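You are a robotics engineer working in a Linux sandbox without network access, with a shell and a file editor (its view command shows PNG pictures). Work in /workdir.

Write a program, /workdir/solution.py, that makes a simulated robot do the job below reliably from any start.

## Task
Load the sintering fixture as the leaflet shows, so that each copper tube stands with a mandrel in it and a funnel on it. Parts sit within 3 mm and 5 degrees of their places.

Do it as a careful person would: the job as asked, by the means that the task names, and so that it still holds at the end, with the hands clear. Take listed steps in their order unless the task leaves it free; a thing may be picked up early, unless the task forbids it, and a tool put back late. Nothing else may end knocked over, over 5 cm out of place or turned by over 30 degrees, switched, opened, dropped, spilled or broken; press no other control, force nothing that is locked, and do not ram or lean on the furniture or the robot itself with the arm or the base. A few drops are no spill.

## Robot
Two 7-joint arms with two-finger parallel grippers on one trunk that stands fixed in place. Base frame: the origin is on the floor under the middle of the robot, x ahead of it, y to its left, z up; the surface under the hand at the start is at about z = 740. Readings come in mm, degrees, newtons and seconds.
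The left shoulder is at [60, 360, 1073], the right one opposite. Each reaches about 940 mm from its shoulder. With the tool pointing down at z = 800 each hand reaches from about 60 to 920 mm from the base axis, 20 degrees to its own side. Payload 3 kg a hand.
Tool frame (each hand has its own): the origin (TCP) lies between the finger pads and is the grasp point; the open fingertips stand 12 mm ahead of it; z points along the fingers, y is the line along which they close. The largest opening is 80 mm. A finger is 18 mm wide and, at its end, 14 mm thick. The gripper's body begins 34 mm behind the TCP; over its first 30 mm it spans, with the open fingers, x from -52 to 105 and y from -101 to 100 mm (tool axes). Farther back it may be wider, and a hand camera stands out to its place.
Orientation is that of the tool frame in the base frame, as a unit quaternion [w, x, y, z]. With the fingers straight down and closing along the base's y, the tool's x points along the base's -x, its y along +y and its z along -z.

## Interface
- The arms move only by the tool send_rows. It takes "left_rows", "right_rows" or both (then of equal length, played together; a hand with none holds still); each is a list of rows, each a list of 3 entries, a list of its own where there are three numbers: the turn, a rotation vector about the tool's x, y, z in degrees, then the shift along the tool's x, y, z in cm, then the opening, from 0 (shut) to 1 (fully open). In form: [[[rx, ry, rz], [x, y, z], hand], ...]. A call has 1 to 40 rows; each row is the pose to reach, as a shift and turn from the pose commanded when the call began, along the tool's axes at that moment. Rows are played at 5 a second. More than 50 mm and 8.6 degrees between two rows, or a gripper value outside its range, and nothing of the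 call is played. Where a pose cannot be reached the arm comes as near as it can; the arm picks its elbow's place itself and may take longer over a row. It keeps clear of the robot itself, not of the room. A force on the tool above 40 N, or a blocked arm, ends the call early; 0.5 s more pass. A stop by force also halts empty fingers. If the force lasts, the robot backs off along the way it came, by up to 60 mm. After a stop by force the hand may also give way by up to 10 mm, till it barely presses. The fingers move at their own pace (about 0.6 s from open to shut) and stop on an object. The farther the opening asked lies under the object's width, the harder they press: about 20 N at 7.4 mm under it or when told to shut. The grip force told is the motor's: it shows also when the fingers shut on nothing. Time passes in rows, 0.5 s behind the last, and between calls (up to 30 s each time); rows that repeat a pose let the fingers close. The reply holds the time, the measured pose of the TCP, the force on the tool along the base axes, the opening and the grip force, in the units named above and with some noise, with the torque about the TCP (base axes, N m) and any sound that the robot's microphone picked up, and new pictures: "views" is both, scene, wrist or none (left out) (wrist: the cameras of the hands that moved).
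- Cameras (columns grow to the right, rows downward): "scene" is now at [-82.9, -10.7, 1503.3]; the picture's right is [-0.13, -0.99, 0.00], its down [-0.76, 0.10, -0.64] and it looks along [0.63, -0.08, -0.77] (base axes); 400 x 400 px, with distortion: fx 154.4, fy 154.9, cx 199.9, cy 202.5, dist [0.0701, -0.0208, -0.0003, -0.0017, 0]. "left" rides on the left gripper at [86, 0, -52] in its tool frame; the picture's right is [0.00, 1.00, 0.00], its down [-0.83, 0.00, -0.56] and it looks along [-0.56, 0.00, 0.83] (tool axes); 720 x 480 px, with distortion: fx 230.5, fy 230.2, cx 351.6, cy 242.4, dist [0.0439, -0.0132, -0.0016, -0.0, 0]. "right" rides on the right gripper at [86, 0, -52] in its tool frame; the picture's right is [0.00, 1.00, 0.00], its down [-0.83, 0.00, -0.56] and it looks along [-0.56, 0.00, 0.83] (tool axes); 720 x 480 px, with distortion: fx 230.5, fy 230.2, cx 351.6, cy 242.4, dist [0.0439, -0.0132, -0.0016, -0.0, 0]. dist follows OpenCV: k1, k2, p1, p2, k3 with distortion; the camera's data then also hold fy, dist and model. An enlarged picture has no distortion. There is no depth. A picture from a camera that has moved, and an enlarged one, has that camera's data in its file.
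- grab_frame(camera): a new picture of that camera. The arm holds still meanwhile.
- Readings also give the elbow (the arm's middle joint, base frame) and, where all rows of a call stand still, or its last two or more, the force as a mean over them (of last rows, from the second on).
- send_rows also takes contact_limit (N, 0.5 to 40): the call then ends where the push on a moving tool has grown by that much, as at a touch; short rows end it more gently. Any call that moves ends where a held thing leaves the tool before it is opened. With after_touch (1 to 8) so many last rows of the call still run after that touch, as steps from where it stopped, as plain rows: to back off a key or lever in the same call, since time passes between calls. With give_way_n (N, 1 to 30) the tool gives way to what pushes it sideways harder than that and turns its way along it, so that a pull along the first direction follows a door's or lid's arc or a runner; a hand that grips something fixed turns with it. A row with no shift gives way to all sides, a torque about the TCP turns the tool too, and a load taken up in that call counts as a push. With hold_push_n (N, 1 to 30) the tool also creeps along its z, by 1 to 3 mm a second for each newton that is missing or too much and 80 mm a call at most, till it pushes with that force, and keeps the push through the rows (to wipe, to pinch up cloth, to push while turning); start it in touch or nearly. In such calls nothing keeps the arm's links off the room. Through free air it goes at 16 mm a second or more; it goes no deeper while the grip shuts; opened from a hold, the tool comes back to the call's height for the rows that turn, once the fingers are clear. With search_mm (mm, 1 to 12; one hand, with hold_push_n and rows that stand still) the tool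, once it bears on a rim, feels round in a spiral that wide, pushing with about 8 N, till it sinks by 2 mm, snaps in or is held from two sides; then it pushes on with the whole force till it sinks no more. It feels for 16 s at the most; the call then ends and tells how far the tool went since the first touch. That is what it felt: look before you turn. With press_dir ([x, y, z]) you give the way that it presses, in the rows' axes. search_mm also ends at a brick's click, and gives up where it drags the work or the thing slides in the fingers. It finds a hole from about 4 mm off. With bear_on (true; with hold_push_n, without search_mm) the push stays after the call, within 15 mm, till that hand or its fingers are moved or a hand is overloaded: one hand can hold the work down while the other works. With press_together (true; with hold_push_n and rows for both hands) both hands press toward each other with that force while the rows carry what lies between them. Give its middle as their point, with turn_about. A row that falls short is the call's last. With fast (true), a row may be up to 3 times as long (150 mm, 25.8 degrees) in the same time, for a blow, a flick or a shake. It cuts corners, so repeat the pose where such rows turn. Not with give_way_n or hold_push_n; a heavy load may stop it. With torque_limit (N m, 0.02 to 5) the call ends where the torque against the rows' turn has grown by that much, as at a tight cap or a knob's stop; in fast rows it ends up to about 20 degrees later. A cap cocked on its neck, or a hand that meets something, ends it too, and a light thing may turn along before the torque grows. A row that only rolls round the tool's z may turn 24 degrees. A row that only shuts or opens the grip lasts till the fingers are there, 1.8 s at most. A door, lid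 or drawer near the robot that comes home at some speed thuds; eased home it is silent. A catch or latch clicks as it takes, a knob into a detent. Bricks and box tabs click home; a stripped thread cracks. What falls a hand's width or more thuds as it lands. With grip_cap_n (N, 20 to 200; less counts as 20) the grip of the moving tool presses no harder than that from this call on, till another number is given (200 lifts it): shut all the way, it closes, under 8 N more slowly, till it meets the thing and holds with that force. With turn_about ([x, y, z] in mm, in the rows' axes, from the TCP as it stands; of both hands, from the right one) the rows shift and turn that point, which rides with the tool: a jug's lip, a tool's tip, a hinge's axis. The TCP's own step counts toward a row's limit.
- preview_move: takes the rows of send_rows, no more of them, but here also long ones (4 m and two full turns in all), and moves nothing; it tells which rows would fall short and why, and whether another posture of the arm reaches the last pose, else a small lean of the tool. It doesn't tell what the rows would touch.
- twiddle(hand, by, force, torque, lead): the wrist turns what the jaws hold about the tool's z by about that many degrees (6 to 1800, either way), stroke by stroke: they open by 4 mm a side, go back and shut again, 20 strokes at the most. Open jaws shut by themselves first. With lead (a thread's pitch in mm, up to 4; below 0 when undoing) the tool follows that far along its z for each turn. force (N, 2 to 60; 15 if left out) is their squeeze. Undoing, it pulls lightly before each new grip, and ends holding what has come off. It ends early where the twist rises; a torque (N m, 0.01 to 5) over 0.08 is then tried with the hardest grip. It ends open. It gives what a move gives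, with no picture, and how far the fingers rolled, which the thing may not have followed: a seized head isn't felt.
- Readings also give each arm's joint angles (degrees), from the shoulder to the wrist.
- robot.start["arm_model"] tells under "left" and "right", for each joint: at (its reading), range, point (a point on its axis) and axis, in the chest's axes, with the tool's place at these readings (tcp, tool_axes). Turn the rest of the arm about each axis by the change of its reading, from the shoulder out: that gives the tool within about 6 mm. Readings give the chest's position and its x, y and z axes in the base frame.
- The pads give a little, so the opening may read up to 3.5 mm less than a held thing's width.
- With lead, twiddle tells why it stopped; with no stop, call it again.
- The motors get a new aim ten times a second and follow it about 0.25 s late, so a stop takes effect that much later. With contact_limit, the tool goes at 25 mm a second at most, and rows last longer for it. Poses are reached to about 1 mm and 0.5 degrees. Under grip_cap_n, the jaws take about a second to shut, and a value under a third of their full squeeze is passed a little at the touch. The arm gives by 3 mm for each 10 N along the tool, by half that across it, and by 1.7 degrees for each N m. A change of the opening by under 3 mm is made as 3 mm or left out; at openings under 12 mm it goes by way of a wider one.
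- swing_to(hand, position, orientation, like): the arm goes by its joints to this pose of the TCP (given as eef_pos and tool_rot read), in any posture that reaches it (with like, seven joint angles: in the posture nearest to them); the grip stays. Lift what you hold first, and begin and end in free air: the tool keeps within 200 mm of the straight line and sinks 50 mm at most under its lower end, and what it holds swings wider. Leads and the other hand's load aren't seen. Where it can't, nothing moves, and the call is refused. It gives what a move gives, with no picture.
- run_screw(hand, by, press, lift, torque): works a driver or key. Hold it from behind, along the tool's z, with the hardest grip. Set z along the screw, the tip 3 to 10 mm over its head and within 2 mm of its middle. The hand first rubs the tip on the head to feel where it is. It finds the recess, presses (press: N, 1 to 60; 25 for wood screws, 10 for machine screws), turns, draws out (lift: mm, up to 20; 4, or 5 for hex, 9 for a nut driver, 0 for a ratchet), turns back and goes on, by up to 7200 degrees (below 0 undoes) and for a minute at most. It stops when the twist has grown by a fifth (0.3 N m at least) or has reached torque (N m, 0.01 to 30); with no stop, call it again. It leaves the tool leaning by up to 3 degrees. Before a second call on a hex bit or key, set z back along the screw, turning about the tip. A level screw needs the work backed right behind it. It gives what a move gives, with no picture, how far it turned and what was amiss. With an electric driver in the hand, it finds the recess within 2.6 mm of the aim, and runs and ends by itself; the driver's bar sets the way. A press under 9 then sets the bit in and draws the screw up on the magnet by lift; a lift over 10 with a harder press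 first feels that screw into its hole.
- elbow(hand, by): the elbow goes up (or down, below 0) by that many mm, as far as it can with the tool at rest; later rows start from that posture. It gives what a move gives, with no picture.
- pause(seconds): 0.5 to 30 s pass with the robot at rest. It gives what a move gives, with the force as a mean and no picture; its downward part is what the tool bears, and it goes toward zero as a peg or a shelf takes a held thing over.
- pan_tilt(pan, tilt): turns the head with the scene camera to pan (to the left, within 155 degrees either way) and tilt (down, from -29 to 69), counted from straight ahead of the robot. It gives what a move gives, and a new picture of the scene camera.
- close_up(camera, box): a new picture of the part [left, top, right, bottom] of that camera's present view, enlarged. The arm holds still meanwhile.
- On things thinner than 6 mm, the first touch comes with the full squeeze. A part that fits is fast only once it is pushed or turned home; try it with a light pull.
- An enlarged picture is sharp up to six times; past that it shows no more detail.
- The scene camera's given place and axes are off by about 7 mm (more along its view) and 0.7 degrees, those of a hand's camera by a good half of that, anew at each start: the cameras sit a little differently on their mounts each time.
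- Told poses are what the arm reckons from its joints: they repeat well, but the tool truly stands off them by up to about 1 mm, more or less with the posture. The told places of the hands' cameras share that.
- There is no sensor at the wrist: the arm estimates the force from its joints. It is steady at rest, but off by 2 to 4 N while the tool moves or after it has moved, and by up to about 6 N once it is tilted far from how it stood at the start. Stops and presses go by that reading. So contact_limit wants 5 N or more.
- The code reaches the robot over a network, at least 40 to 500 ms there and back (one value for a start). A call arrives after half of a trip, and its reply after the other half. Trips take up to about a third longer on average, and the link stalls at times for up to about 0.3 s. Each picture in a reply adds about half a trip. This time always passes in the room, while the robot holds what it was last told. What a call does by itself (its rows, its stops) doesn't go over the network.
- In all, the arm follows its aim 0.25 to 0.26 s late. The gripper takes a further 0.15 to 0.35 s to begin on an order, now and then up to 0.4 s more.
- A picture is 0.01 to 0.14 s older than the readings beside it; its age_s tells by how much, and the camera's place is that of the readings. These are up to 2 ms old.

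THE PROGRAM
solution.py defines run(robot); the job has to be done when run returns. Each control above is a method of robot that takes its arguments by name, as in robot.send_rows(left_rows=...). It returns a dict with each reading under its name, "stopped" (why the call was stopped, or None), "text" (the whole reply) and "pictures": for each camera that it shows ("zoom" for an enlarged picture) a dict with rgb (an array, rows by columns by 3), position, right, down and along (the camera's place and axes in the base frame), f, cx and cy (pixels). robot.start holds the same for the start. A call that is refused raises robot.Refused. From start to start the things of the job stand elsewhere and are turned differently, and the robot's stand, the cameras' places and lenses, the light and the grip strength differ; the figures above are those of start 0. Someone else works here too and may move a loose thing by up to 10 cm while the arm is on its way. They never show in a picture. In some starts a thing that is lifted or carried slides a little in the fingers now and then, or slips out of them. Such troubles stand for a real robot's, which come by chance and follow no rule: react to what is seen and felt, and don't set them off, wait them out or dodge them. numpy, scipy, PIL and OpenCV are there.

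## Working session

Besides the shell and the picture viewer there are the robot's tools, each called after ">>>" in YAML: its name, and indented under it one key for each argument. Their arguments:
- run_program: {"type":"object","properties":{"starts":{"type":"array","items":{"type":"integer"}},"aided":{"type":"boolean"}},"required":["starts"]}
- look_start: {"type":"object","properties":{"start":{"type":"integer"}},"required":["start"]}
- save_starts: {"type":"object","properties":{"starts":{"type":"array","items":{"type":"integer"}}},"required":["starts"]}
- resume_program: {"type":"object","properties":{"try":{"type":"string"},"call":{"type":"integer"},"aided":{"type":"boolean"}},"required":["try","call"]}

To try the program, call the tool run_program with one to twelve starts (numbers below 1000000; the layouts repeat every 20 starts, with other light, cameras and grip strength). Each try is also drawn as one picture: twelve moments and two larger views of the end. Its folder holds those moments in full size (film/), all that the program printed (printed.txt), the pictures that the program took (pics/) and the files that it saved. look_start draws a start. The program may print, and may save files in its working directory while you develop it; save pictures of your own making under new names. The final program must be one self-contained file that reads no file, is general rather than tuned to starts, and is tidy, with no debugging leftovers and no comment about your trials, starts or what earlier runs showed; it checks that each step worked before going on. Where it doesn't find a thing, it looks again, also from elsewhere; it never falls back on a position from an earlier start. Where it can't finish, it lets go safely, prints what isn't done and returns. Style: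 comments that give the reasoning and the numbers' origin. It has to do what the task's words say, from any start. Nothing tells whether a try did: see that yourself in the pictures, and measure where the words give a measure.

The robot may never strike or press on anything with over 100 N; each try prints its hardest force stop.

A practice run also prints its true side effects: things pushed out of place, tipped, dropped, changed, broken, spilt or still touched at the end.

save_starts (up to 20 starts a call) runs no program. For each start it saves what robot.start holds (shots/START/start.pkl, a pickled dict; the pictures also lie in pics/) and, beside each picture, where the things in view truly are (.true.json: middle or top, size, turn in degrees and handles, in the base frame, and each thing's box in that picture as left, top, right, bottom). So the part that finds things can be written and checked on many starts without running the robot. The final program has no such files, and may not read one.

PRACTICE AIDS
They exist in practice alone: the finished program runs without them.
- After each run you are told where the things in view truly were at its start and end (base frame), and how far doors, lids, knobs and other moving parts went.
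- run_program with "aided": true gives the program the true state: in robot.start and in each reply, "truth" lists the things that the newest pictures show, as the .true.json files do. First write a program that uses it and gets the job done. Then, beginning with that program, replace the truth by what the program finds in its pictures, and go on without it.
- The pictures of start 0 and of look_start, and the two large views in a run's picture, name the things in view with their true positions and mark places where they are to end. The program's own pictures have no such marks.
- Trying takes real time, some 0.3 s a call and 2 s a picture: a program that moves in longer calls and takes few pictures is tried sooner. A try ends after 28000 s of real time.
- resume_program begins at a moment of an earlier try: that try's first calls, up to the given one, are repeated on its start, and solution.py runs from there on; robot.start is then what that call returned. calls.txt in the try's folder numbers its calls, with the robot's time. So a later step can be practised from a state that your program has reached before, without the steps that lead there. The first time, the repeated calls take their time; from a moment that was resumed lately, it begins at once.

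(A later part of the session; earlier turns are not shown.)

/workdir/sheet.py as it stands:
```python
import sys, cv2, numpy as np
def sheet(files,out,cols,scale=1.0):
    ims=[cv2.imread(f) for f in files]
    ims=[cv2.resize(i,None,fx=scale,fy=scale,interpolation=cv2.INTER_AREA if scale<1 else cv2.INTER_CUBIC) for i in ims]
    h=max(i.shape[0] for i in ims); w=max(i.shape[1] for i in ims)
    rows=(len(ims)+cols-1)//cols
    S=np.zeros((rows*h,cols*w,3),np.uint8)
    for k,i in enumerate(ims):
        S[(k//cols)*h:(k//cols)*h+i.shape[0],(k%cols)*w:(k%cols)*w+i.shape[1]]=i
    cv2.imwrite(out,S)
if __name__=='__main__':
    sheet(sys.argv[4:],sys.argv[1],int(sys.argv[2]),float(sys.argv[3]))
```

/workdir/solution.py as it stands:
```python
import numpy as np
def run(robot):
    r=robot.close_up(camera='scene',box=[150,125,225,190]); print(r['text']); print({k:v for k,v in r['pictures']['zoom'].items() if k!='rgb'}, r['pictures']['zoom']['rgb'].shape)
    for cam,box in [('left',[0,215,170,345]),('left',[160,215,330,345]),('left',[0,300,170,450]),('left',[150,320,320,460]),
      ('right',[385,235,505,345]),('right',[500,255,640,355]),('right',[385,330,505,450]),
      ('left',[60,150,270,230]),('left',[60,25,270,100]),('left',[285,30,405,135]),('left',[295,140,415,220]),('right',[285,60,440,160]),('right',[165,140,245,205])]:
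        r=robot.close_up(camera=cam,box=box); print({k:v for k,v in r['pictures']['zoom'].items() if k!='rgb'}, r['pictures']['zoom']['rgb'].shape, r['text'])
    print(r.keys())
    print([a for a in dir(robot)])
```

>>> run_program:
  starts: [0]
  aided: true

```text
start 0: the program ran to its end; ended at 2 s after 14 calls; force stops 0; side effects: none; picture: runs/003_start0/film.png
truly, at the start (base frame, mm): ceramic post middle [459.0, 247.0, 792.0], turned -61.0 degrees; ceramic post middle [481.0, 209.0, 792.0], turned -61.0 degrees; guide bar middle [446.0, 21.0, 746.0], turned -93.0 degrees; swaged tube middle [581.0, 294.0, 801.0], turned -90.0 degrees; swaged tube middle [582.0, 250.0, 801.0], turned -90.0 degrees; swaged tube middle [582.0, 206.0, 801.0], turned -90.0 degrees; steel mandrel middle [487.0, -218.0, 813.0], turned -83.0 degrees; steel mandrel middle [493.0, -261.0, 813.0], turned -83.0 degrees; steel mandrel middle [498.0, -305.0, 813.0], turned -83.0 degrees; powder funnel middle [385.0, -179.0, 765.0], turned 0.0 degrees; powder funnel middle [551.0, -445.0, 765.0], turned 131.0 degrees; powder funnel middle [383.0, -349.0, 765.0], turned 141.0 degrees; mandrel stand middle [493.0, -261.0, 755.0], turned -83.0 degrees; tube stand middle [582.0, 250.0, 755.0], turned -90.0 degrees; post stand middle [470.0, 228.0, 755.0], turned -61.0 degrees; sintering leaflet middle [817.0, -32.0, 873.0], turned -108.0 degrees
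truly, at the end (base frame, mm): ceramic post middle [459.0, 247.0, 792.0], turned -61.0 degrees; ceramic post middle [481.0, 209.0, 792.0], turned -61.0 degrees; guide bar middle [446.0, 21.0, 746.0], turned -93.0 degrees; swaged tube middle [581.0, 294.0, 801.0], turned -90.0 degrees; swaged tube middle [582.0, 250.0, 801.0], turned -90.0 degrees; swaged tube middle [582.0, 206.0, 801.0], turned -90.0 degrees; steel mandrel middle [487.0, -218.0, 813.0], turned -83.0 degrees; steel mandrel middle [493.0, -261.0, 813.0], turned -83.0 degrees; steel mandrel middle [498.0, -305.0, 813.0], turned -83.0 degrees; powder funnel middle [385.0, -179.0, 765.0], turned 0.0 degrees; powder funnel middle [551.0, -445.0, 765.0], turned 131.0 degrees; powder funnel middle [383.0, -349.0, 765.0], turned 141.0 degrees; mandrel stand middle [493.0, -261.0, 755.0], turned -83.0 degrees; tube stand middle [582.0, 250.0, 755.0], turned -90.0 degrees; post stand middle [470.0, 228.0, 755.0], turned -61.0 degrees; sintering leaflet middle [817.0, -32.0, 873.0], turned -108.0 degrees
]), 'f': 949.0, 'cx': -17.1, 'cy': -355.0, 'age_s': 0.037} (482, 720, 3) 4.12 times; it has an f, cx and cy of its own
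{'position': array([ 471.6,  248.8, 1118.4]), 'right': array([ 8.e-04,  1.e+00, -7.e-04]), 'down': array([ 8.261e-01, -3.000e-04,  5.636e-01]), 'along': array([ 0.5636, -0.0011, -0.8261]), 'f': 826.5, 'cx': 1008.9, 'cy': 425.2, 'age_s': 0.026} (482, 720, 3) 3.59 times; it has an f, cx and cy of its own
{'position': array([ 471.6,  248.8, 1118.4]), 'right': array([ 8.e-04,  1.e+00, -7.e-04]), 'down': array([ 8.261e-01, -3.000e-04,  5.636e-01]), 'along': array([ 0.5636, -0.0011, -0.8261]), 'f': 817.3, 'cx': 1000.2, 'cy': 856.5, 'age_s': 0.033} (482, 720, 3) 3.55 times; it has an f, cx and cy of its own
{'position': array([ 471.6,  248.8, 1118.4]), 'right': array([ 8.e-04,  1.e+00, -8.e-04]), 'down': array([ 8.260e-01, -3.000e-04,  5.636e-01]), 'along': array([ 0.5636, -0.0011, -0.826 ]), 'f': 1109.3, 'cx': 391.2, 'cy': 992.4, 'age_s': 0.02} (482, 720, 3) 4.81 times; it has an f, cx and cy of its own
{'position': array([ 471.6,  248.8, 1118.4]), 'right': array([ 8.e-04,  1.e+00, -7.e-04]), 'down': array([ 8.261e-01, -3.000e-04,  5.636e-01]), 'along': array([ 0.5636, -0.0011, -0.8261]), 'f': 1387.5, 'cx': 339.7, 'cy': 613.7, 'age_s': 0.051} (482, 720, 3) 6.02 times; it has an f, cx and cy of its own
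{'position': array([ 469.8, -272.8, 1047.3]), 'right': array([ 7.e-04,  1.e+00, -8.e-04]), 'down': array([ 8.261e-01, -1.000e-04,  5.635e-01]), 'along': array([ 0.5635, -0.001 , -0.8261]), 'f': 1082.9, 'cx': 309.6, 'cy': 850.7, 'age_s': 0.023} (482, 720, 3) 4.70 times; it has an f, cx and cy of its own
{'position': array([ 469.8, -272.8, 1047.3]), 'right': array([ 7.e-04,  1.e+00, -8.e-04]), 'down': array([ 8.262e-01, -1.000e-04,  5.635e-01]), 'along': array([ 0.5635, -0.001 , -0.8262]), 'f': 1726.3, 'cx': 1435.3, 'cy': 754.1, 'age_s': 0.02} (482, 720, 3) 7.49 times; it has an f, cx and cy of its own
dict_keys(['stopped', 'text', '7.49 times; it has an f, cx and cy of its own', 'truth', 'pictures'])
['Refused', '__class__', '__delattr__', '__dict__', '__dir__', '__doc__', '__eq__', '__firstlineno__', '__format__', '__ge__', '__getattr__', '__getattribute__', '__getstate__', '__gt__', '__hash__', '__init__', '__init_subclass__', '__le__', '__lt__', '__module__', '__ne__', '__new__', '__reduce__', '__reduce_ex__', '__repr__', '__setattr__', '__sizeof__', '__static_attributes__', '__str__', '__subclasshook__', '__weakref__', '_answer', '_n', 'start']
```

```bash
cd /workdir; P=runs/003_start0/pics; python3 - <<'E'
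import cv2,numpy as np
P='/workdir/runs/003_start0/pics/'
ims=[cv2.imread(P+'%03d_zoom.png'%i)[::-1,::-1] for i in (5,4,3,2,8,7,6)]
s=cv2.imread(P+'001_zoom.png'); s=cv2.resize(s,(482,482)); s=np.hstack([s,np.zeros((482,238,3),np.uint8)])
ims.append(s)
cv2.imwrite('/workdir/v.png',np.vstack([np.hstack(ims[r*2:r*2+2]) for r in range(4)]))
E
python3 sheet.py v2.png 2 1 $P/009_zoom.png $P/01[0-4]_zoom.png
```

```text
(no output)
```

View /workdir/v.png

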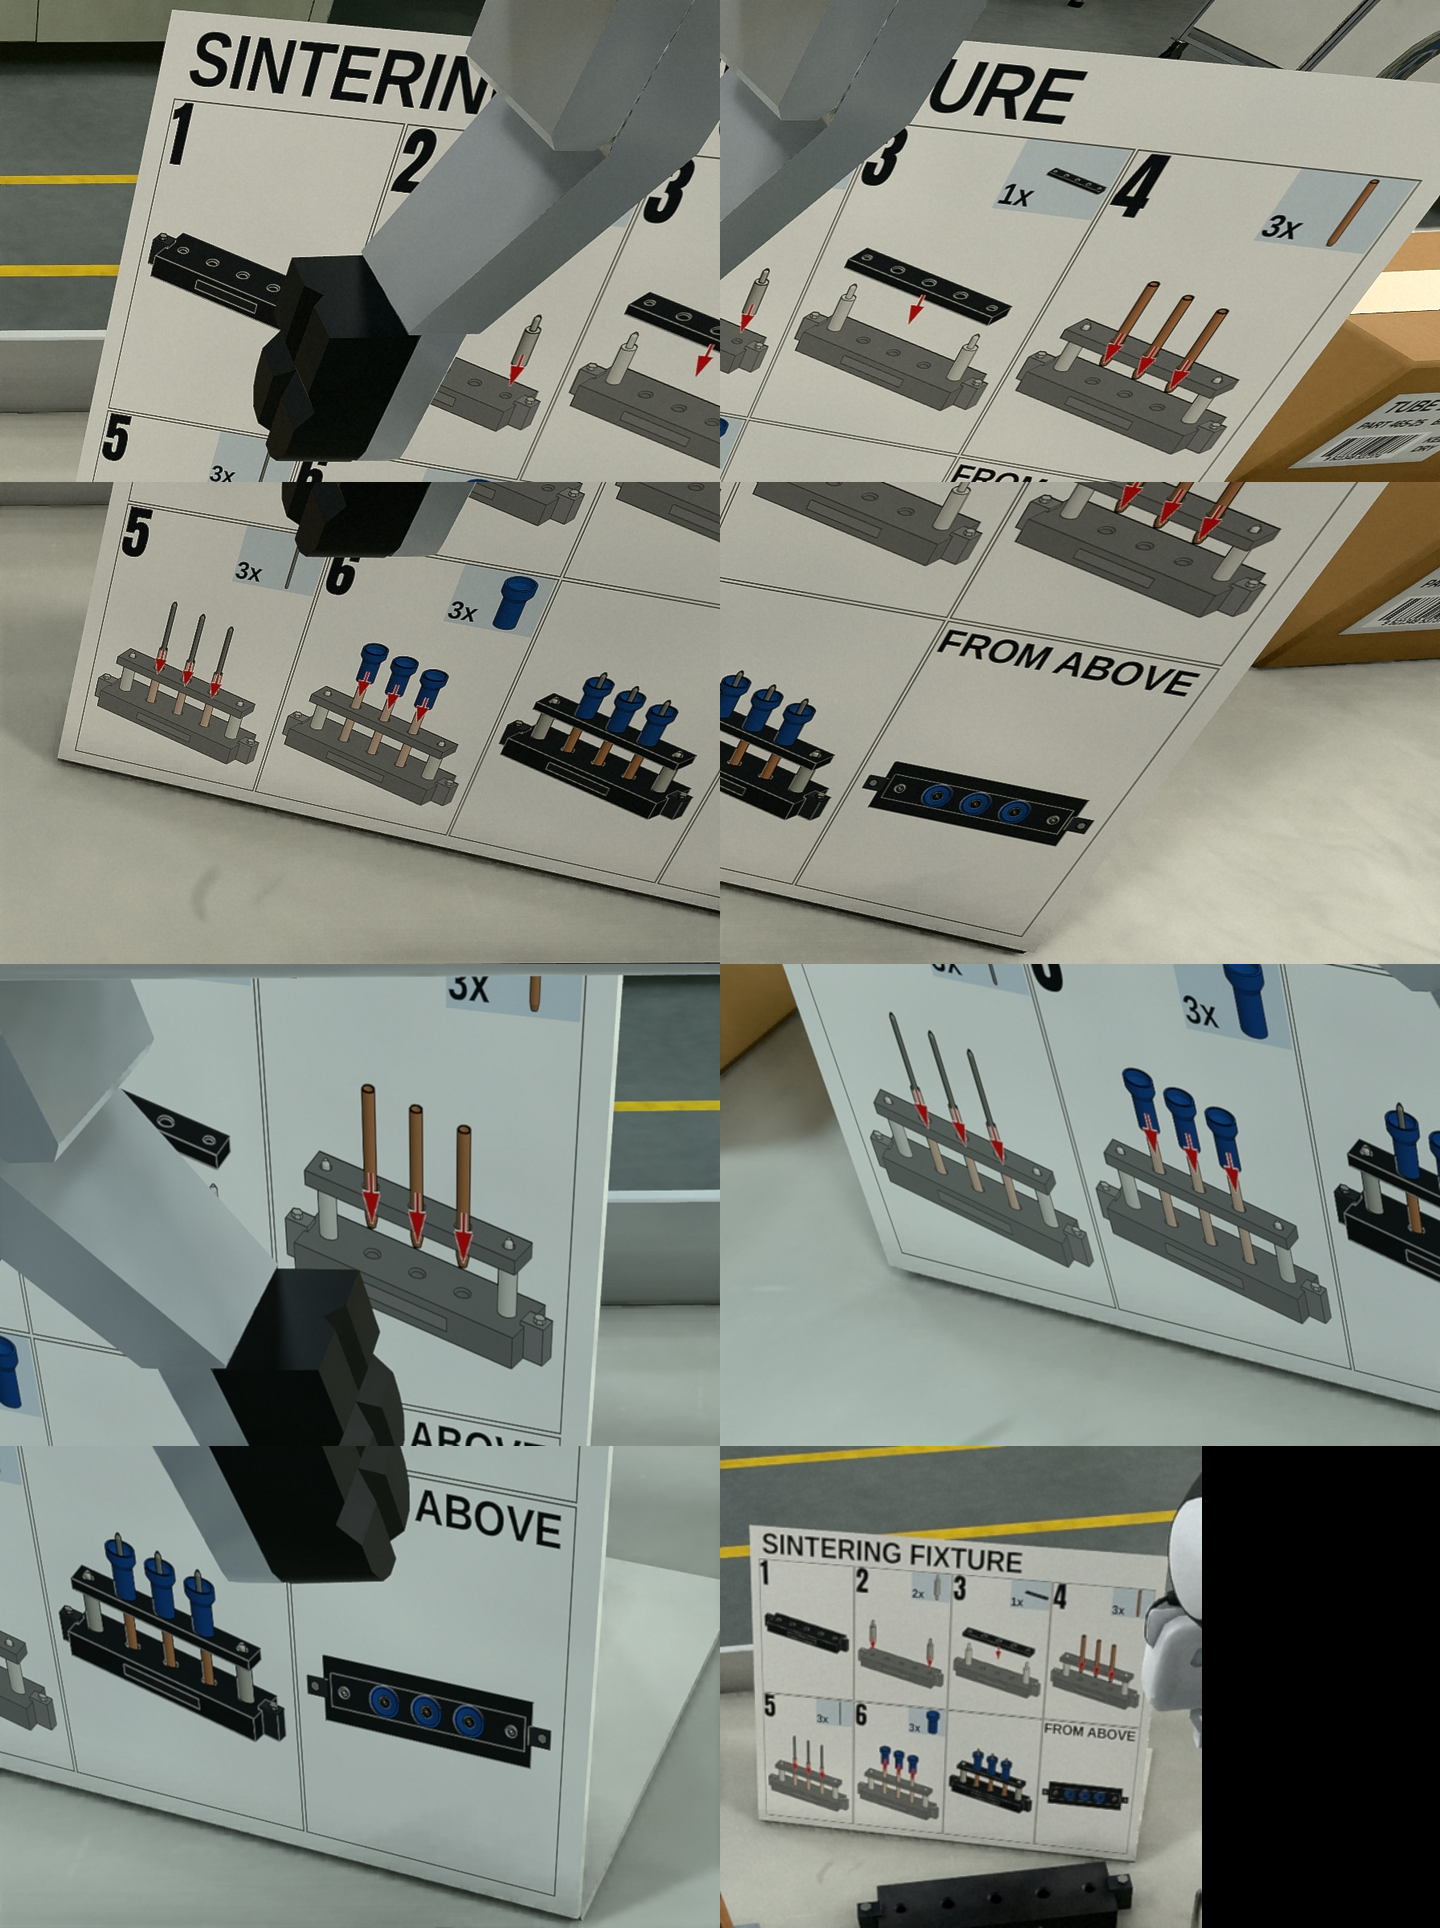

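View /workdir/v2.png

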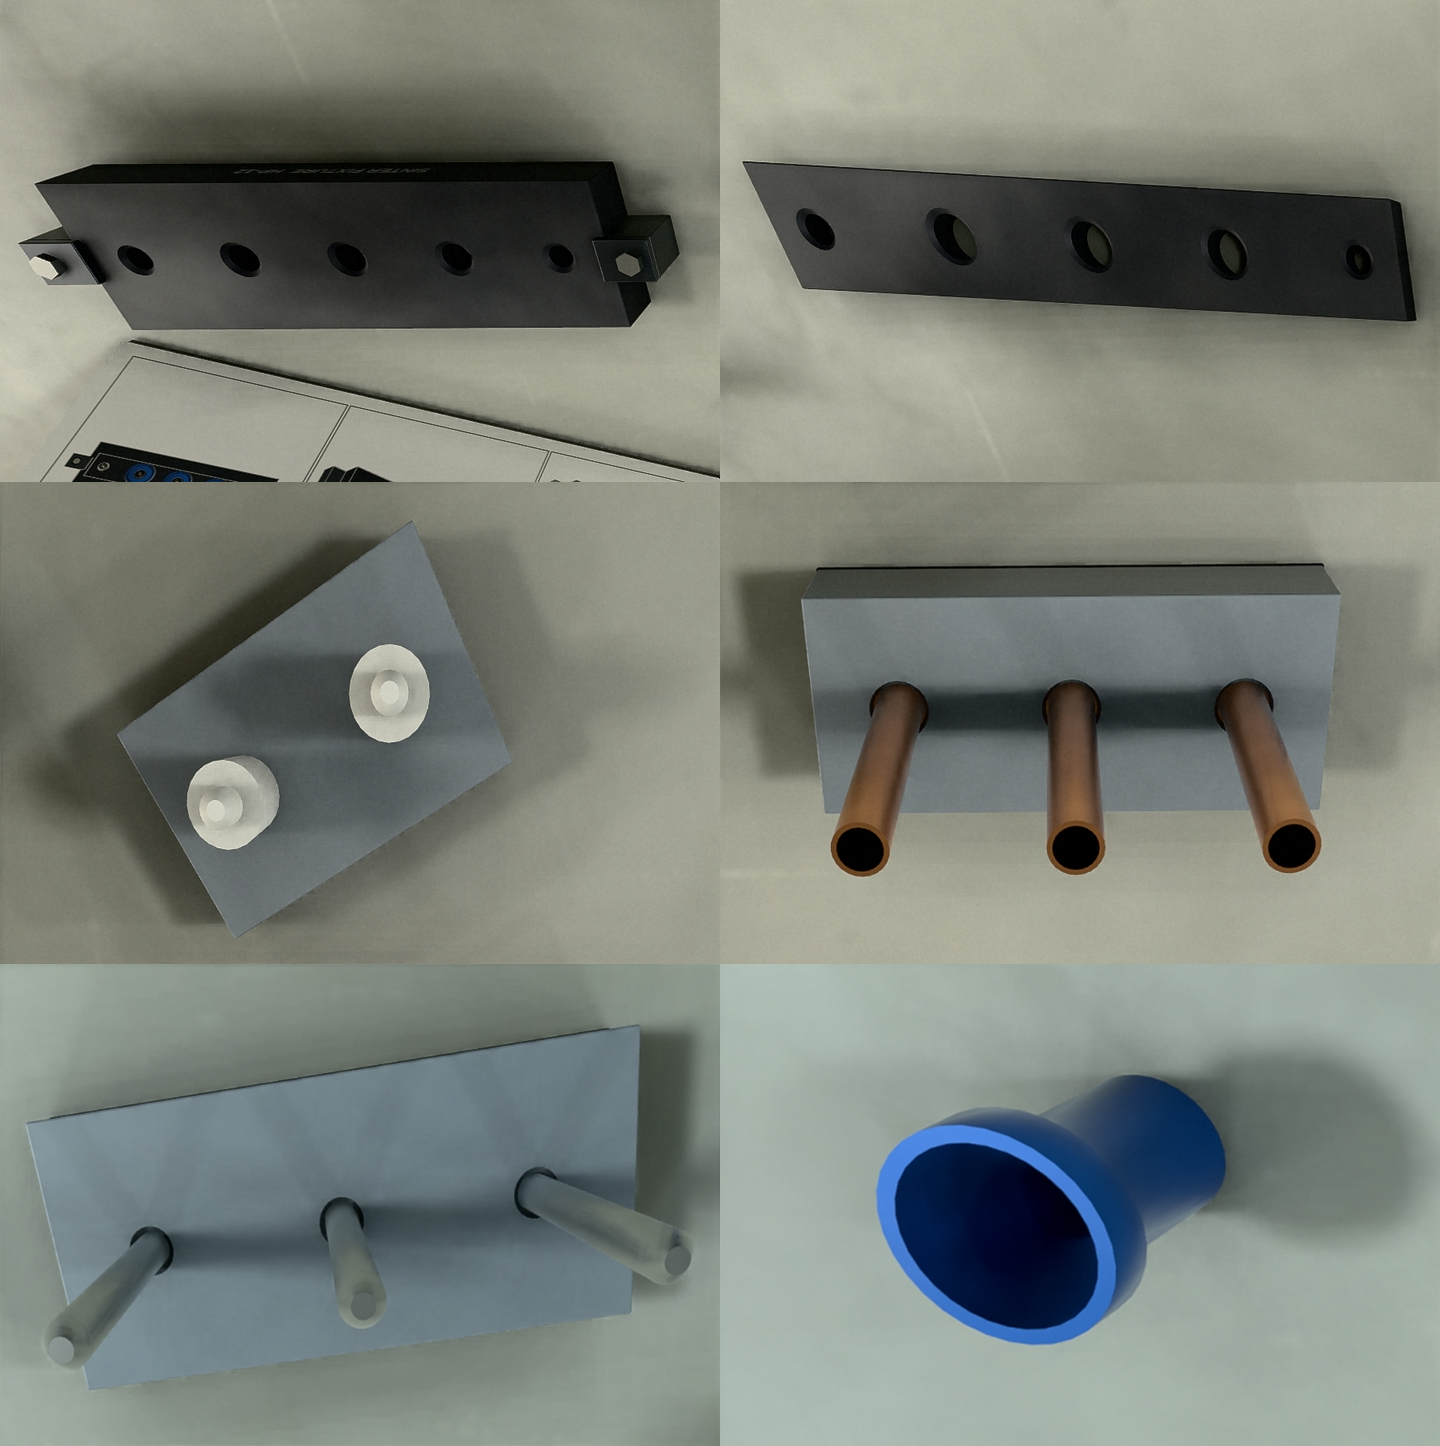

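```bash
cd /workdir; cat > dev.py <<'E'
import json,pickle,cv2,numpy as np,glob,os
def start(s): return pickle.load(open(f'/workdir/shots/{s}/start.pkl','rb'))
def truth(s):
    out={}
    for c in('scene','left','right'):
        for t in json.load(open(f'/workdir/shots/{s}/pics/000_{c}.true.json'))['things']:
            out[(t['name'],tuple(t['centre']))]=t
    return list(out.values())
def load(path):
    path=path.replace('.png','').replace('.json','')
    p=json.load(open(path+'.json'))
    for k in('position','right','down','along','dist'):
        if k in p: p[k]=np.array(p[k],float)
    p['rgb']=cv2.imread(path+'.png')[:,:,::-1].copy()
    return p
def proj(p,P):
    d=np.asarray(P,float)-p['position']; z=d@p['along']; x=d@p['right']/z; y=d@p['down']/z
    if 'dist' in p:
        k1,k2,p1,p2,k3=p['dist']; r2=x*x+y*y; g=1+k1*r2+k2*r2*r2
        x,y=x*g+2*p1*x*y+p2*(r2+2*x*x),y*g+p1*(r2+2*y*y)+2*p2*x*y
        x=np.where((r2<3.6)&(z>0),x,1e3)
    return np.stack([p['f']*x+p['cx'],p.get('fy',p['f'])*y+p['cy']],-1)
def ortho(p,z,x0,x1,y0,y1,res):
    X,Y=np.meshgrid(np.arange(x1,x0,-res),np.arange(y1,y0,-res),indexing='ij')
    uv=proj(p,np.stack([X,Y,np.full_like(X,z)],-1)).astype(np.float32)
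    return cv2.remap(p['rgb'],uv[...,0],uv[...,1],cv2.INTER_LINEAR)
E
python3 - <<'E'
from dev import *
from scipy.spatial.transform import Rotation as R
for s in range(20):
    st=start(s); T=truth(s); d={}
    for t in T: d.setdefault(t['name'],[]).append(t)
    f=lambda n:' '.join('(%d,%d,%d)'%(t['centre'][0],t['centre'][1],t['yaw']) for t in d.get(n,[]))
    print(s,'leaf',f('sintering leaflet'),'bar',f('guide bar'),'P',f('post stand'),'T',f('tube stand'),'M',f('mandrel stand'),'F',f('powder funnel'),d['guide bar'][0]['foot_top_z'],[ (n,f(n)) for n in d if 'carton' in n])
print({(t['name'],tuple(t['size'])) for s in range(20) for t in truth(s)})
for s in range(20):
    st=start(s); o=[]
    for h in('left','right'):
        q=st[h+'_tool_rot']; M=R.from_quat([*q[1:],q[0]]).as_matrix(); p=st['pictures'][h]
        o+= [np.round(st[h+'_eef_pos']).astype(int),np.round(M.T@(p['position']-st[h+'_eef_pos']),1),np.round(M.T@p['along'],3),p['f'],p['rgb'].shape[:2]]
    print(s,*o)
E
```

```text
0 leaf (817,-32,-108) bar (446,21,-93) P (470,228,-61) T (582,250,-90) M (493,-261,-83) F (385,-179,0) (551,-445,131) (383,-349,141) [740.0, 752.0] []
1 leaf  bar (550,-40,-142) P (532,243,-100) T (733,313,-107) M (791,-224,-89) F (512,-199,125) (773,-379,-161) (582,-190,-128) [740.0, 752.0] []
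2 leaf  bar (530,-261,94) P (523,156,-84) T (702,75,-78) M (636,-444,-93) F (466,18,-68) (718,-442,136) (436,-288,-34) [740.0, 752.0] [('graphite carton', '(985,350,-93)')]
3 leaf  bar (757,1,90) P (502,131,-99) T (700,233,-120) M (563,-251,-97) F (608,53,38) (560,-49,-138) (618,-404,-4) [740.0, 752.0] []
4 leaf  bar (455,0,89) P (493,264,-119) T (672,249,-111) M (678,-278,-69) F (527,35,-83) (748,-152,-112) (556,-309,60) [740.0, 752.0] []
5 leaf  bar (559,-152,-126) P (527,80,-91) T (703,209,-119) M (616,-333,-90) F (538,-8,-122) (535,-389,92) (768,-407,23) [740.0, 752.0] []
6 leaf (925,52,-77) bar (498,-24,36) P (465,147,-86) T (731,198,-86) M (722,-357,-64) F (738,40,111) (507,-149,-18) (627,-315,-177) [740.0, 752.0] []
7 leaf  bar (576,43,-124) P  T  M (690,-184,-78) F (495,-167,-157) (702,-397,129) (836,-250,55) [740.0, 752.0] []
8 leaf  bar (430,-112,97) P (550,148,-60) T (690,162,-77) M (618,-337,-61) F (735,-152,136) (497,2,-74) (431,-501,81) [740.0, 752.0] [('graphite carton', '(935,400,-93)')]
9 leaf  bar (595,44,-78) P (575,240,-98) T (751,147,-64) M (629,-218,-74) F (768,-6,129) (717,-236,-151) (522,-352,157) [740.0, 752.0] []
10 leaf (798,132,-109) bar (500,-207,-103) P (447,311,-79) T (545,292,-106) M (623,-215,-64) F (462,-45,176) (404,-335,2) (347,-69,-171) [740.0, 752.0] []
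11 leaf (946,53,-100) bar (492,77,93) P (580,247,-116) T (724,243,-87) M (688,-213,-60) F (492,-128,-81) (582,-274,-177) (568,-145,119) [740.0, 752.0] []
12 leaf (926,-12,-91) bar (549,-220,89) P (554,264,-54) T (758,260,-87) M (649,-224,-87) F (728,-317,48) (844,-335,80) (635,-349,-120) [740.0, 752.0] []
13 leaf  bar (571,13,-146) P (549,226,-113) T (743,180,-74) M (722,-341,-108) F (763,-41,-88) (599,-140,-83) (508,-406,-91) [740.0, 752.0] []
14 leaf (857,-99,-94) bar (469,-48,130) P (471,168,-124) T (607,182,-81) M (684,-191,-102) F (584,-336,-97) (491,-376,13) (498,-445,-64) [740.0, 752.0] []
15 leaf  bar (626,-30,53) P (581,231,-98) T (755,183,-98) M (749,-303,-88) F (876,-338,68) (660,-177,-139) (556,-330,-61) [740.0, 752.0] []
16 leaf  bar (507,159,-141) P (547,364,-72) T (716,310,-115) M (617,-140,-59) F (733,-17,0) (504,-354,39) (772,-161,129) [740.0, 752.0] []
17 leaf (959,73,-83) bar (574,41,-116) P (614,226,-95) T (745,204,-60) M (689,-296,-80) F (511,-118,160) (530,-371,33) (581,-111,-21) [740.0, 752.0] []
18 leaf  bar (542,117,-37) P (634,280,-93) T (760,253,-75) M (643,-289,-75) F (624,-175,28) (600,-94,69) (532,-126,-156) [740.0, 752.0] []
19 leaf  bar (504,-223,-96) P (609,278,-89) T (767,269,-59) M (717,-270,-127) F (599,2,158) (527,85,-171) (610,-162,-141) [740.0, 752.0] []
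{('steel mandrel', (7.0, 7.0, 135.0)), ('guide bar', (220.0, 36.0, 12.0)), ('post stand', (88.0, 56.0, 30.0)), ('tube stand', (132.0, 56.0, 30.0)), ('powder funnel', (34.0, 34.0, 50.0)), ('swaged tube', (12.0, 12.0, 110.0)), ('sintering leaflet', (420.0, 193.0, 265.0)), ('ceramic post', (18.0, 18.0, 81.0)), ('graphite carton', (200.0, 150.0, 110.0)), ('mandrel stand', (132.0, 56.0, 30.0))}
0 [ 558  247 1066] [ 86.2   1.9 -52.3] [-0.564 -0.001  0.826] 230.5 (480, 720) [ 555 -272  995] [ 85.3  -0.4 -52.3] [-0.564 -0.001  0.826] 230.5 (480, 720)
1 [ 456  255 1017] [ 87.3   1.  -52.2] [-0.562  0.     0.827] 230.5 (480, 720) [ 598 -192 1041] [ 85.7   0.4 -52.2] [-0.561 -0.001  0.827] 230.5 (480, 720)
2 [677 169 989] [ 86.    1.  -52.1] [-0.563 -0.     0.827] 230.5 (480, 720) [ 504 -240 1090] [ 85.6  -0.4 -52.3] [-0.563 -0.     0.827] 230.5 (480, 720)
3 [ 510  275 1034] [ 85.6   0.9 -52. ] [-0.563 -0.001  0.826] 230.5 (480, 720) [ 497 -185 1091] [ 86.1  -0.6 -52.4] [-0.561 -0.001  0.828] 230.5 (480, 720)
4 [ 555  368 1041] [ 86.    1.6 -52.1] [-0.562 -0.002  0.827] 230.5 (480, 720) [ 612 -218 1069] [ 85.8  -0.2 -52.4] [-0.561 -0.002  0.828] 230.5 (480, 720)
5 [ 489  185 1057] [ 85.2   0.  -52.2] [-0.562  0.     0.827] 230.5 (480, 720) [ 650 -230 1082] [ 86.7  -0.7 -52.4] [-0.562  0.001  0.827] 230.5 (480, 720)
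6 [577 194 992] [ 85.5  -1.6 -52.2] [-0.561 -0.001  0.828] 230.5 (480, 720) [ 546 -215 1061] [ 87.2   0.  -52.4] [-0.562 -0.003  0.827] 230.5 (480, 720)
7 [326 685 990] [ 86.8   1.8 -52. ] [-0.562 -0.     0.827] 230.5 (480, 720) [ 634 -233 1018] [ 85.8   0.1 -52.4] [-0.562 -0.001  0.827] 230.5 (480, 720)
8 [ 642  228 1068] [ 85.7  -0.9 -52. ] [-0.564 -0.     0.826] 230.5 (480, 720) [ 482 -193 1073] [ 87.   -0.1 -52.6] [-0.563 -0.001  0.827] 230.5 (480, 720)
9 [ 483  265 1012] [ 85.2   0.1 -51.9] [-0.562  0.001  0.827] 230.5 (480, 720) [ 564 -262 1045] [ 86.4  -0.6 -52.4] [-0.561 -0.     0.828] 230.5 (480, 720)
10 [ 467  337 1028] [ 85.4   0.8 -52.3] [-0.563 -0.001  0.827] 230.5 (480, 720) [ 494 -157 1014] [ 86.   -0.5 -52.4] [-0.562 -0.     0.827] 230.5 (480, 720)
11 [ 635  282 1040] [ 88.2  -0.2 -52. ] [-0.563 -0.002  0.827] 230.5 (480, 720) [ 669 -201 1044] [ 86.1   0.8 -52.7] [-0.563 -0.002  0.827] 230.5 (480, 720)
12 [ 599  207 1051] [ 87.1  -0.8 -52.2] [-0.563  0.002  0.826] 230.5 (480, 720) [ 530 -271 1068] [ 86.7   0.4 -52.3] [-0.562  0.001  0.827] 230.5 (480, 720)
13 [ 520  300 1037] [ 87.1   1.1 -52.1] [-0.562 -0.     0.827] 230.5 (480, 720) [ 483 -209 1053] [ 85.8   0.  -52.2] [-0.562 -0.001  0.827] 230.5 (480, 720)
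14 [ 493  214 1046] [ 86.9  -1.7 -52. ] [-0.564  0.     0.826] 230.5 (480, 720) [ 603 -345 1078] [ 87.    0.6 -52.6] [-0.563 -0.     0.826] 230.5 (480, 720)
15 [ 522  160 1028] [ 86.1  -1.  -52.2] [-0.563 -0.001  0.826] 230.5 (480, 720) [ 604 -291 1066] [ 87.2  -0.1 -52.5] [-0.563 -0.001  0.826] 230.5 (480, 720)
16 [ 494  369 1018] [ 86.9  -0.8 -52.2] [-0.561 -0.001  0.828] 230.5 (480, 720) [ 493 -142 1002] [ 87.1   0.6 -52.3] [-0.561 -0.001  0.828] 230.5 (480, 720)
17 [ 525  269 1062] [ 85.3  -0.8 -52.1] [-0.562 -0.001  0.827] 230.5 (480, 720) [ 629 -187  994] [ 86.9  -0.5 -52.6] [-0.562 -0.001  0.827] 230.5 (480, 720)
18 [608 295 994] [ 84.6  -0.2 -52.2] [-0.562  0.     0.827] 230.5 (480, 720) [ 567 -268 1083] [ 86.7  -0.7 -52.2] [-0.563 -0.     0.827] 230.5 (480, 720)
19 [ 505  318 1094] [ 86.    1.8 -52.2] [-0.563  0.     0.826] 230.5 (480, 720) [ 506 -138  996] [ 85.6  -0.1 -52.4] [-0.563 -0.     0.826] 230.5 (480, 720)
```

```bash
cd /workdir; python3 - <<'E'
from dev import *
ims=[]
for s in range(20):
    st=start(s)
    L=ortho(st['pictures']['left'],745,300,1000,0,450,2.4); Rr=ortho(st['pictures']['right'],745,300,1000,-560,0,2.4)
    i=np.hstack([L,Rr])[:,:,::-1].copy(); cv2.putText(i,str(s),(5,25),0,0.8,(0,255,255),2); ims.append(i)
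cv2.imwrite('/workdir/v.png',np.vstack([np.hstack(ims[r*4:r*4+4]) for r in range(5)]))
E
```

```text
(no output)
```

View /workdir/v.png

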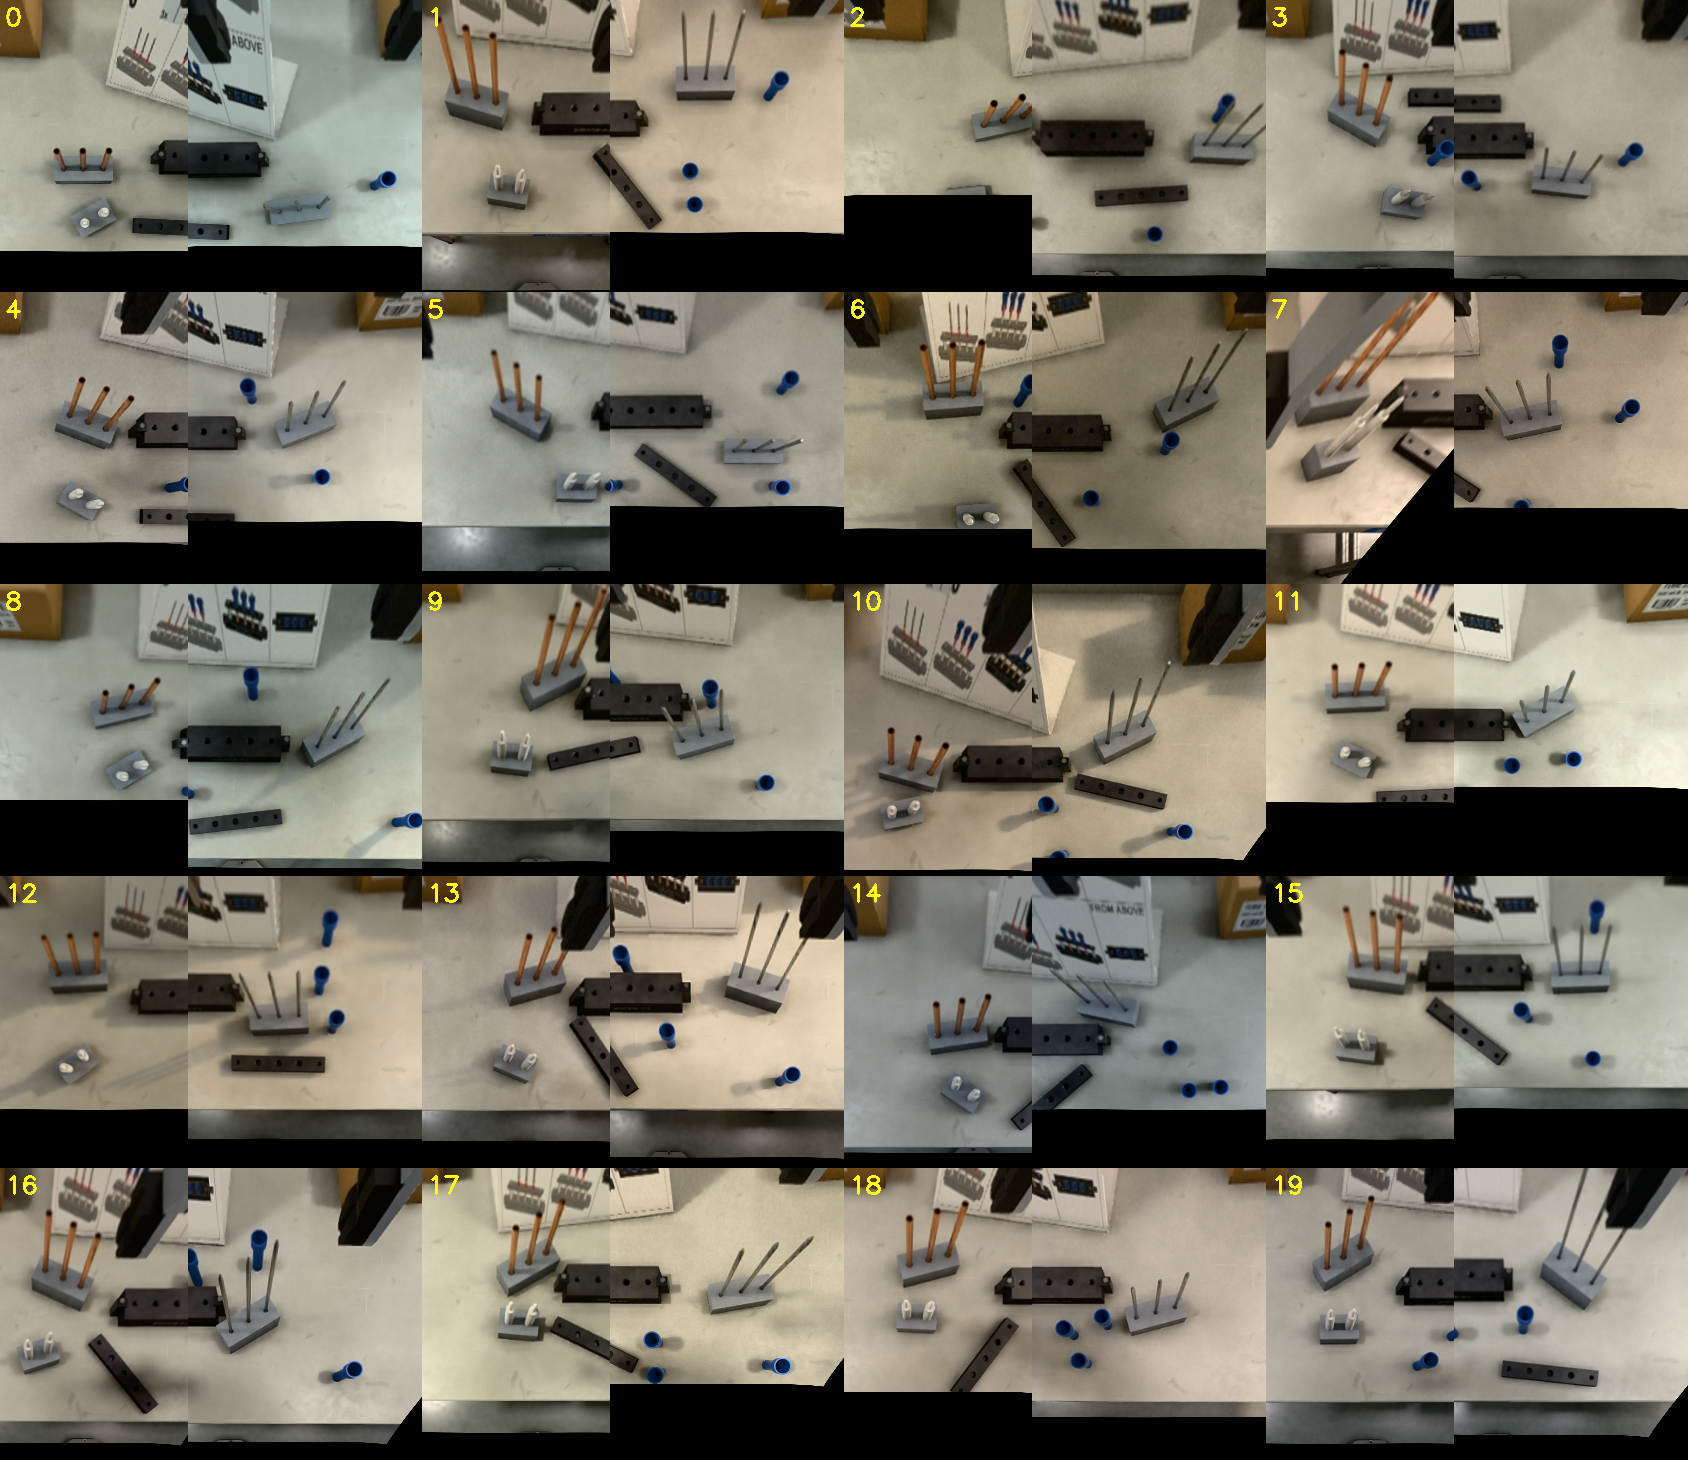

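```bash
cd /workdir; cat > base_dev.py <<'E'
import numpy as np, cv2, pickle
from scipy.spatial.transform import Rotation as Rot
def tool_axes(yaw=0.,pitch=0.):
    return (Rot.from_euler('z',yaw,degrees=True)*Rot.from_euler('y',180-pitch,degrees=True)).as_matrix()
class Bot:
    def __init__(s,robot):
        s.r=robot; s.pose={}; s.open={'left':1.,'right':1.}; s.note(robot.start); s.log=[]
    def note(s,rep):
        s.last=rep
        for h in('left','right'):
            if h+'_eef_pos' in rep:
                q=rep[h+'_tool_rot']; s.pose[h]=(np.array(rep[h+'_eef_pos'],float),Rot.from_quat([*q[1:],q[0]]).as_matrix())
        return rep
    def move(s,h,p,R=None,step=35,turn=7,hold=1,**kw):
        p0,R0=s.pose[h]; R=R0 if R is None else R
        d=R0.T@(np.array(p,float)-p0); w=Rot.from_matrix(R0.T@R).as_rotvec(degrees=True)
        n=int(max(1,np.ceil(np.linalg.norm(d)/step),np.ceil(np.linalg.norm(w)/turn)))
        rows=[[list(w*k/n),list(d*k/n/10),s.open[h]] for k in range(1,n+1)]
        rows+=[rows[-1]]*hold
        rep=s.note(s.r.send_rows(**{h+'_rows':rows},**kw))
        p1,R1=s.pose[h]
        print(h,'err',np.round(p1-p,2),np.round(Rot.from_matrix(R1@R.T).as_rotvec(degrees=True),2),'F',rep[h+'_wrist_force'],rep['stopped'])
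        return rep
    def grip(s,h,gap,**kw):
        s.open[h]=gap/80
        rep=s.note(s.r.send_rows(**{h+'_rows':[[[0,0,0],[0,0,0],s.open[h]]]*2},**kw))
        print(h,'grip',gap,rep[h+'_finger_gap'],rep[h+'_finger_force'],'F',rep[h+'_wrist_force'],np.round(s.pose[h][0],1)); return rep
    def pic(s,h,box=None,tag=''):
        rep=s.r.grab_frame(camera=h) if box is None else s.r.close_up(camera=h,box=[int(b) for b in box])
        p=list(rep['pictures'].values())[0]; p['hand']=h; p['tool']=s.pose.get(h); p['tag']=tag; p['box']=box; s.log.append(p); return p
    def zoom(s,h,P,mag=6,tag=''):
        p0,R0=s.pose[h]; c=p0+R0@[86,0,-52]; d=R0.T@(np.array(P,float)-c)
        z=d@[-.5625,0,.8268]; x=d[1]/z; y=d@[-.8268,0,-.5625]/z; r2=x*x+y*y; g=1+.0439*r2-.0132*r2*r2
        u,v=351.6+230.5*x*g,242.4+230.2*y*g; w,hh=360/mag,240/mag
        u=np.clip(u,w,720-w); v=np.clip(v,hh,480-hh)
        return s.pic(h,[u-w,v-hh,u+w,v+hh],tag)
    def save(s): pickle.dump(s.log,open('log.pkl','wb'))
E
cat base_dev.py > solution.py; cat >> solution.py <<'E'
def run(robot):
    b=Bot(robot); F=np.array([612,-28,775.])
    r=b.move('right',[450,-450,1050],tool_axes()); print(r['text'])
    h='left'
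    for yaw,pitch,off,z in [(0,0,(-30,0),950),(0,0,(-30,0),880),(0,0,(-30,60),880),(0,0,(-30,-60),880),(0,0,(-90,0),880),(-60,0,(-60,30),920),(-100,0,(-60,30),920),(60,0,(-60,-30),920),(0,-25,(-60,0),920),(0,20,(-60,0),920)]:
        P=[F[0]+off[0],F[1]+off[1],z]; R=tool_axes(yaw,pitch)
        b.move(h,P,R); r=b.move(h,P,R); print(r['left_joint angles'])
        p=b.pic(h,tag='full'); p0,R0=b.pose[h]; print('cam',np.round(R0.T@(p['position']-p0),2),np.round(R0.T@p['along'],4),np.round(R0.T@p['right'],4))
        for dy in(-70,0,70): b.zoom(h,F+[0,dy,0],3.5,'fix')
    b.move(h,[500,150,1000],tool_axes())
    for g in(80,40,0):
        b.grip(h,g); b.pic(h,tag='fing%d'%g); b.pic(h,[200,270,500,470],'fingz%d'%g)
    b.save()
E
```

```text
(no output)
```

>>> run_program:
  starts: [0]

```text
start 0: the program ran to its end; ended at 48 s after 71 calls; force stops 0; side effects: none; picture: runs/004_start0/film.png
truly, at the start (base frame, mm): ceramic post middle [459.0, 247.0, 792.0], turned -61.0 degrees; ceramic post middle [481.0, 209.0, 792.0], turned -61.0 degrees; guide bar middle [446.0, 21.0, 746.0], turned -93.0 degrees; swaged tube middle [581.0, 294.0, 801.0], turned -90.0 degrees; swaged tube middle [582.0, 250.0, 801.0], turned -90.0 degrees; swaged tube middle [582.0, 206.0, 801.0], turned -90.0 degrees; steel mandrel middle [487.0, -218.0, 813.0], turned -83.0 degrees; steel mandrel middle [493.0, -261.0, 813.0], turned -83.0 degrees; steel mandrel middle [498.0, -305.0, 813.0], turned -83.0 degrees; powder funnel middle [385.0, -179.0, 765.0], turned 0.0 degrees; powder funnel middle [551.0, -445.0, 765.0], turned 131.0 degrees; powder funnel middle [383.0, -349.0, 765.0], turned 141.0 degrees; mandrel stand middle [493.0, -261.0, 755.0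], turned -83.0 degrees; tube stand middle [582.0, 250.0, 755.0], turned -90.0 degrees; post stand middle [470.0, 228.0, 755.0], turned -61.0 degrees; sintering leaflet middle [817.0, -32.0, 873.0], turned -108.0 degrees
truly, at the end (base frame, mm): ceramic post middle [459.0, 247.0, 792.0], turned -61.0 degrees; ceramic post middle [481.0, 209.0, 792.0], turned -61.0 degrees; guide bar middle [446.0, 21.0, 746.0], turned -93.0 degrees; swaged tube middle [581.0, 294.0, 801.0], turned -90.0 degrees; swaged tube middle [582.0, 250.0, 801.0], turned -90.0 degrees; swaged tube middle [582.0, 206.0, 801.0], turned -90.0 degrees; steel mandrel middle [487.0, -218.0, 813.0], turned -83.0 degrees; steel mandrel middle [493.0, -261.0, 813.0], turned -83.0 degrees; steel mandrel middle [498.0, -305.0, 813.0], turned -83.0 degrees; powder funnel middle [385.0, -179.0, 765.0], turned 0.0 degrees; powder funnel middle [551.0, -445.0, 765.0], turned 131.0 degrees; powder funnel middle [383.0, -349.0, 765.0], turned 141.0 degrees; post stand middle [470.0, 228.0, 755.0], turned -61.0 degrees; tube stand middle [582.0, 250.0, 755.0], turned -90.0 degrees; mandrel stand middle [493.0, -261.0, 755.0], turned -83.0 degrees; sintering leaflet middle [817.0, -32.0, 873.0], turned -108.0 degrees
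[ 86.19   1.89 -51.9 ] [-5.635e-01 -3.000e-04  8.261e-01] [-0.e+00  1.e+00  5.e-04]
left err [ 0.1  0.9 -0.3] [ 0.    0.   -0.11] F [-1.4, 1.0, 1.2] None
left err [ 0.2 -1.  -0.4] [ 0.    0.   -0.11] F [-1.0, 1.3, 0.5] None
[19.9, 26.8, 12.9, 112.3, -8.7, 41.8, 37.9]
cam [ 86.3    1.53 -52.2 ] [-5.633e-01 -2.000e-04  8.262e-01] [-2.e-04  1.e+00  1.e-04]
left err [-0.2  0.  -0.2] [ 0.11  0.   -0.11] F [-2.1, 1.0, -0.8] None
left err [ 0.1  0.4 -0.1] [ 0.    0.   -0.11] F [-2.1, 1.1, -0.9] None
[29.4, 37.7, 13.2, 93.9, -10.6, 49.6, 46.7]
cam [ 86.1    1.63 -52.1 ] [-5.634e-01 -4.000e-04  8.262e-01] [-3.e-04  1.e+00  3.e-04]
left err [-0.9 -0.2  0.8] [-0.34 -0.11  0.34] F [0.4, 0.9, 2.5] None
left err [ 0.3 -0.2 -1. ] [ 0.    0.   -0.11] F [-1.5, -0.1, 2.7] None
[26.3, 25.1, 14.1, 115.4, -9.2, 40.5, 46.1]
cam [ 86.     1.63 -52.2 ] [-0.563   0.      0.8264] [6.e-04 1.e+00 4.e-04]
left err [0.2 0.6 0.7] [ 0.1  -0.06  0.1 ] F [0.1, 0.4, 1.6] None
left err [ 0.1 -0.5  0.5] [ 0.1  -0.06  0.16] F [0.5, 0.8, 1.9] None
[13.4, 22.8, 23.9, 113.5, -12.7, 46.2, -15.3]
cam [ 87.69   0.93 -51.81] [-5.638e-01  5.000e-04  8.258e-01] [ 4.000e-04  9.999e-01 -4.000e-04]
left err [-0.1  0.1 -0.4] [-0.07  0.09 -0.3 ] F [-1.4, 2.1, 0.0] None
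left err [-0.1  0.1 -0.4] [-0.07  0.09  0.18] F [-1.6, 2.1, 0.7] None
[7.4, 24.0, 30.2, 113.5, -16.2, 46.6, -53.1]
cam [ 8.791e+01 -7.000e-02 -5.213e+01] [-0.5634  0.0015  0.8263] [ 0.001   1.     -0.0012]
left err [0.  0.1 0.6] [ 0.2   0.11 -0.16] F [-1.1, 2.0, 1.0] None
left err [ 0.  -0.6 -0.3] [-0.3  -0.17  0.  ] F [-1.6, 1.6, 0.3] None
[36.6, 26.6, 4.2, 105.0, -2.4, 48.3, 101.9]
cam [ 84.69   0.35 -52.15] [-5.632e-01 -7.000e-04  8.263e-01] [4.0e-04 1.0e+00 1.1e-03]
left err [-0.2 -0.1  0.1] [0.14 0.07 0.09] F [0.3, -0.6, 1.6] None
left err [-0.3 -0.1  0. ] [0.05 0.07 0.22] F [0.3, -0.4, 1.5] None
[18.5, 36.8, 19.6, 88.5, 3.1, 76.8, 35.6]
cam [ 86.27   1.99 -52.05] [-5.638e-01 -1.000e-04  8.259e-01] [-9.e-04  1.e+00 -5.e-04]
left err [0.1 0.1 0.1] [ 0.06 -0.17 -0.34] F [0.6, 1.2, -0.4] None
left err [0.4 0.3 0.2] [0.19 0.42 0.27] F [0.6, 1.1, -0.4] None
[33.2, 19.8, 5.8, 120.0, -31.3, 28.3, 64.8]
cam [ 86.32   1.62 -51.83] [-5.643e-01 -6.000e-04  8.255e-01] [-4.e-04  1.e+00  5.e-04]
left err [ 0.  -0.2 -1. ] [-0.46 -0.34 -0.34] F [-1.0, -0.8, -0.8] None
left grip 80 80.0 0.1 F [-1.0, -0.8, -1.0] [499.8 149.8 998.6]
left grip 40 40.0 0.0 F [-1.0, -0.8, -1.0] [499.9 149.8 998.7]
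left grip 0 0.0 15.5 F [-0.9, -0.6, -0.9] [499.9 149.8 998.7]
```

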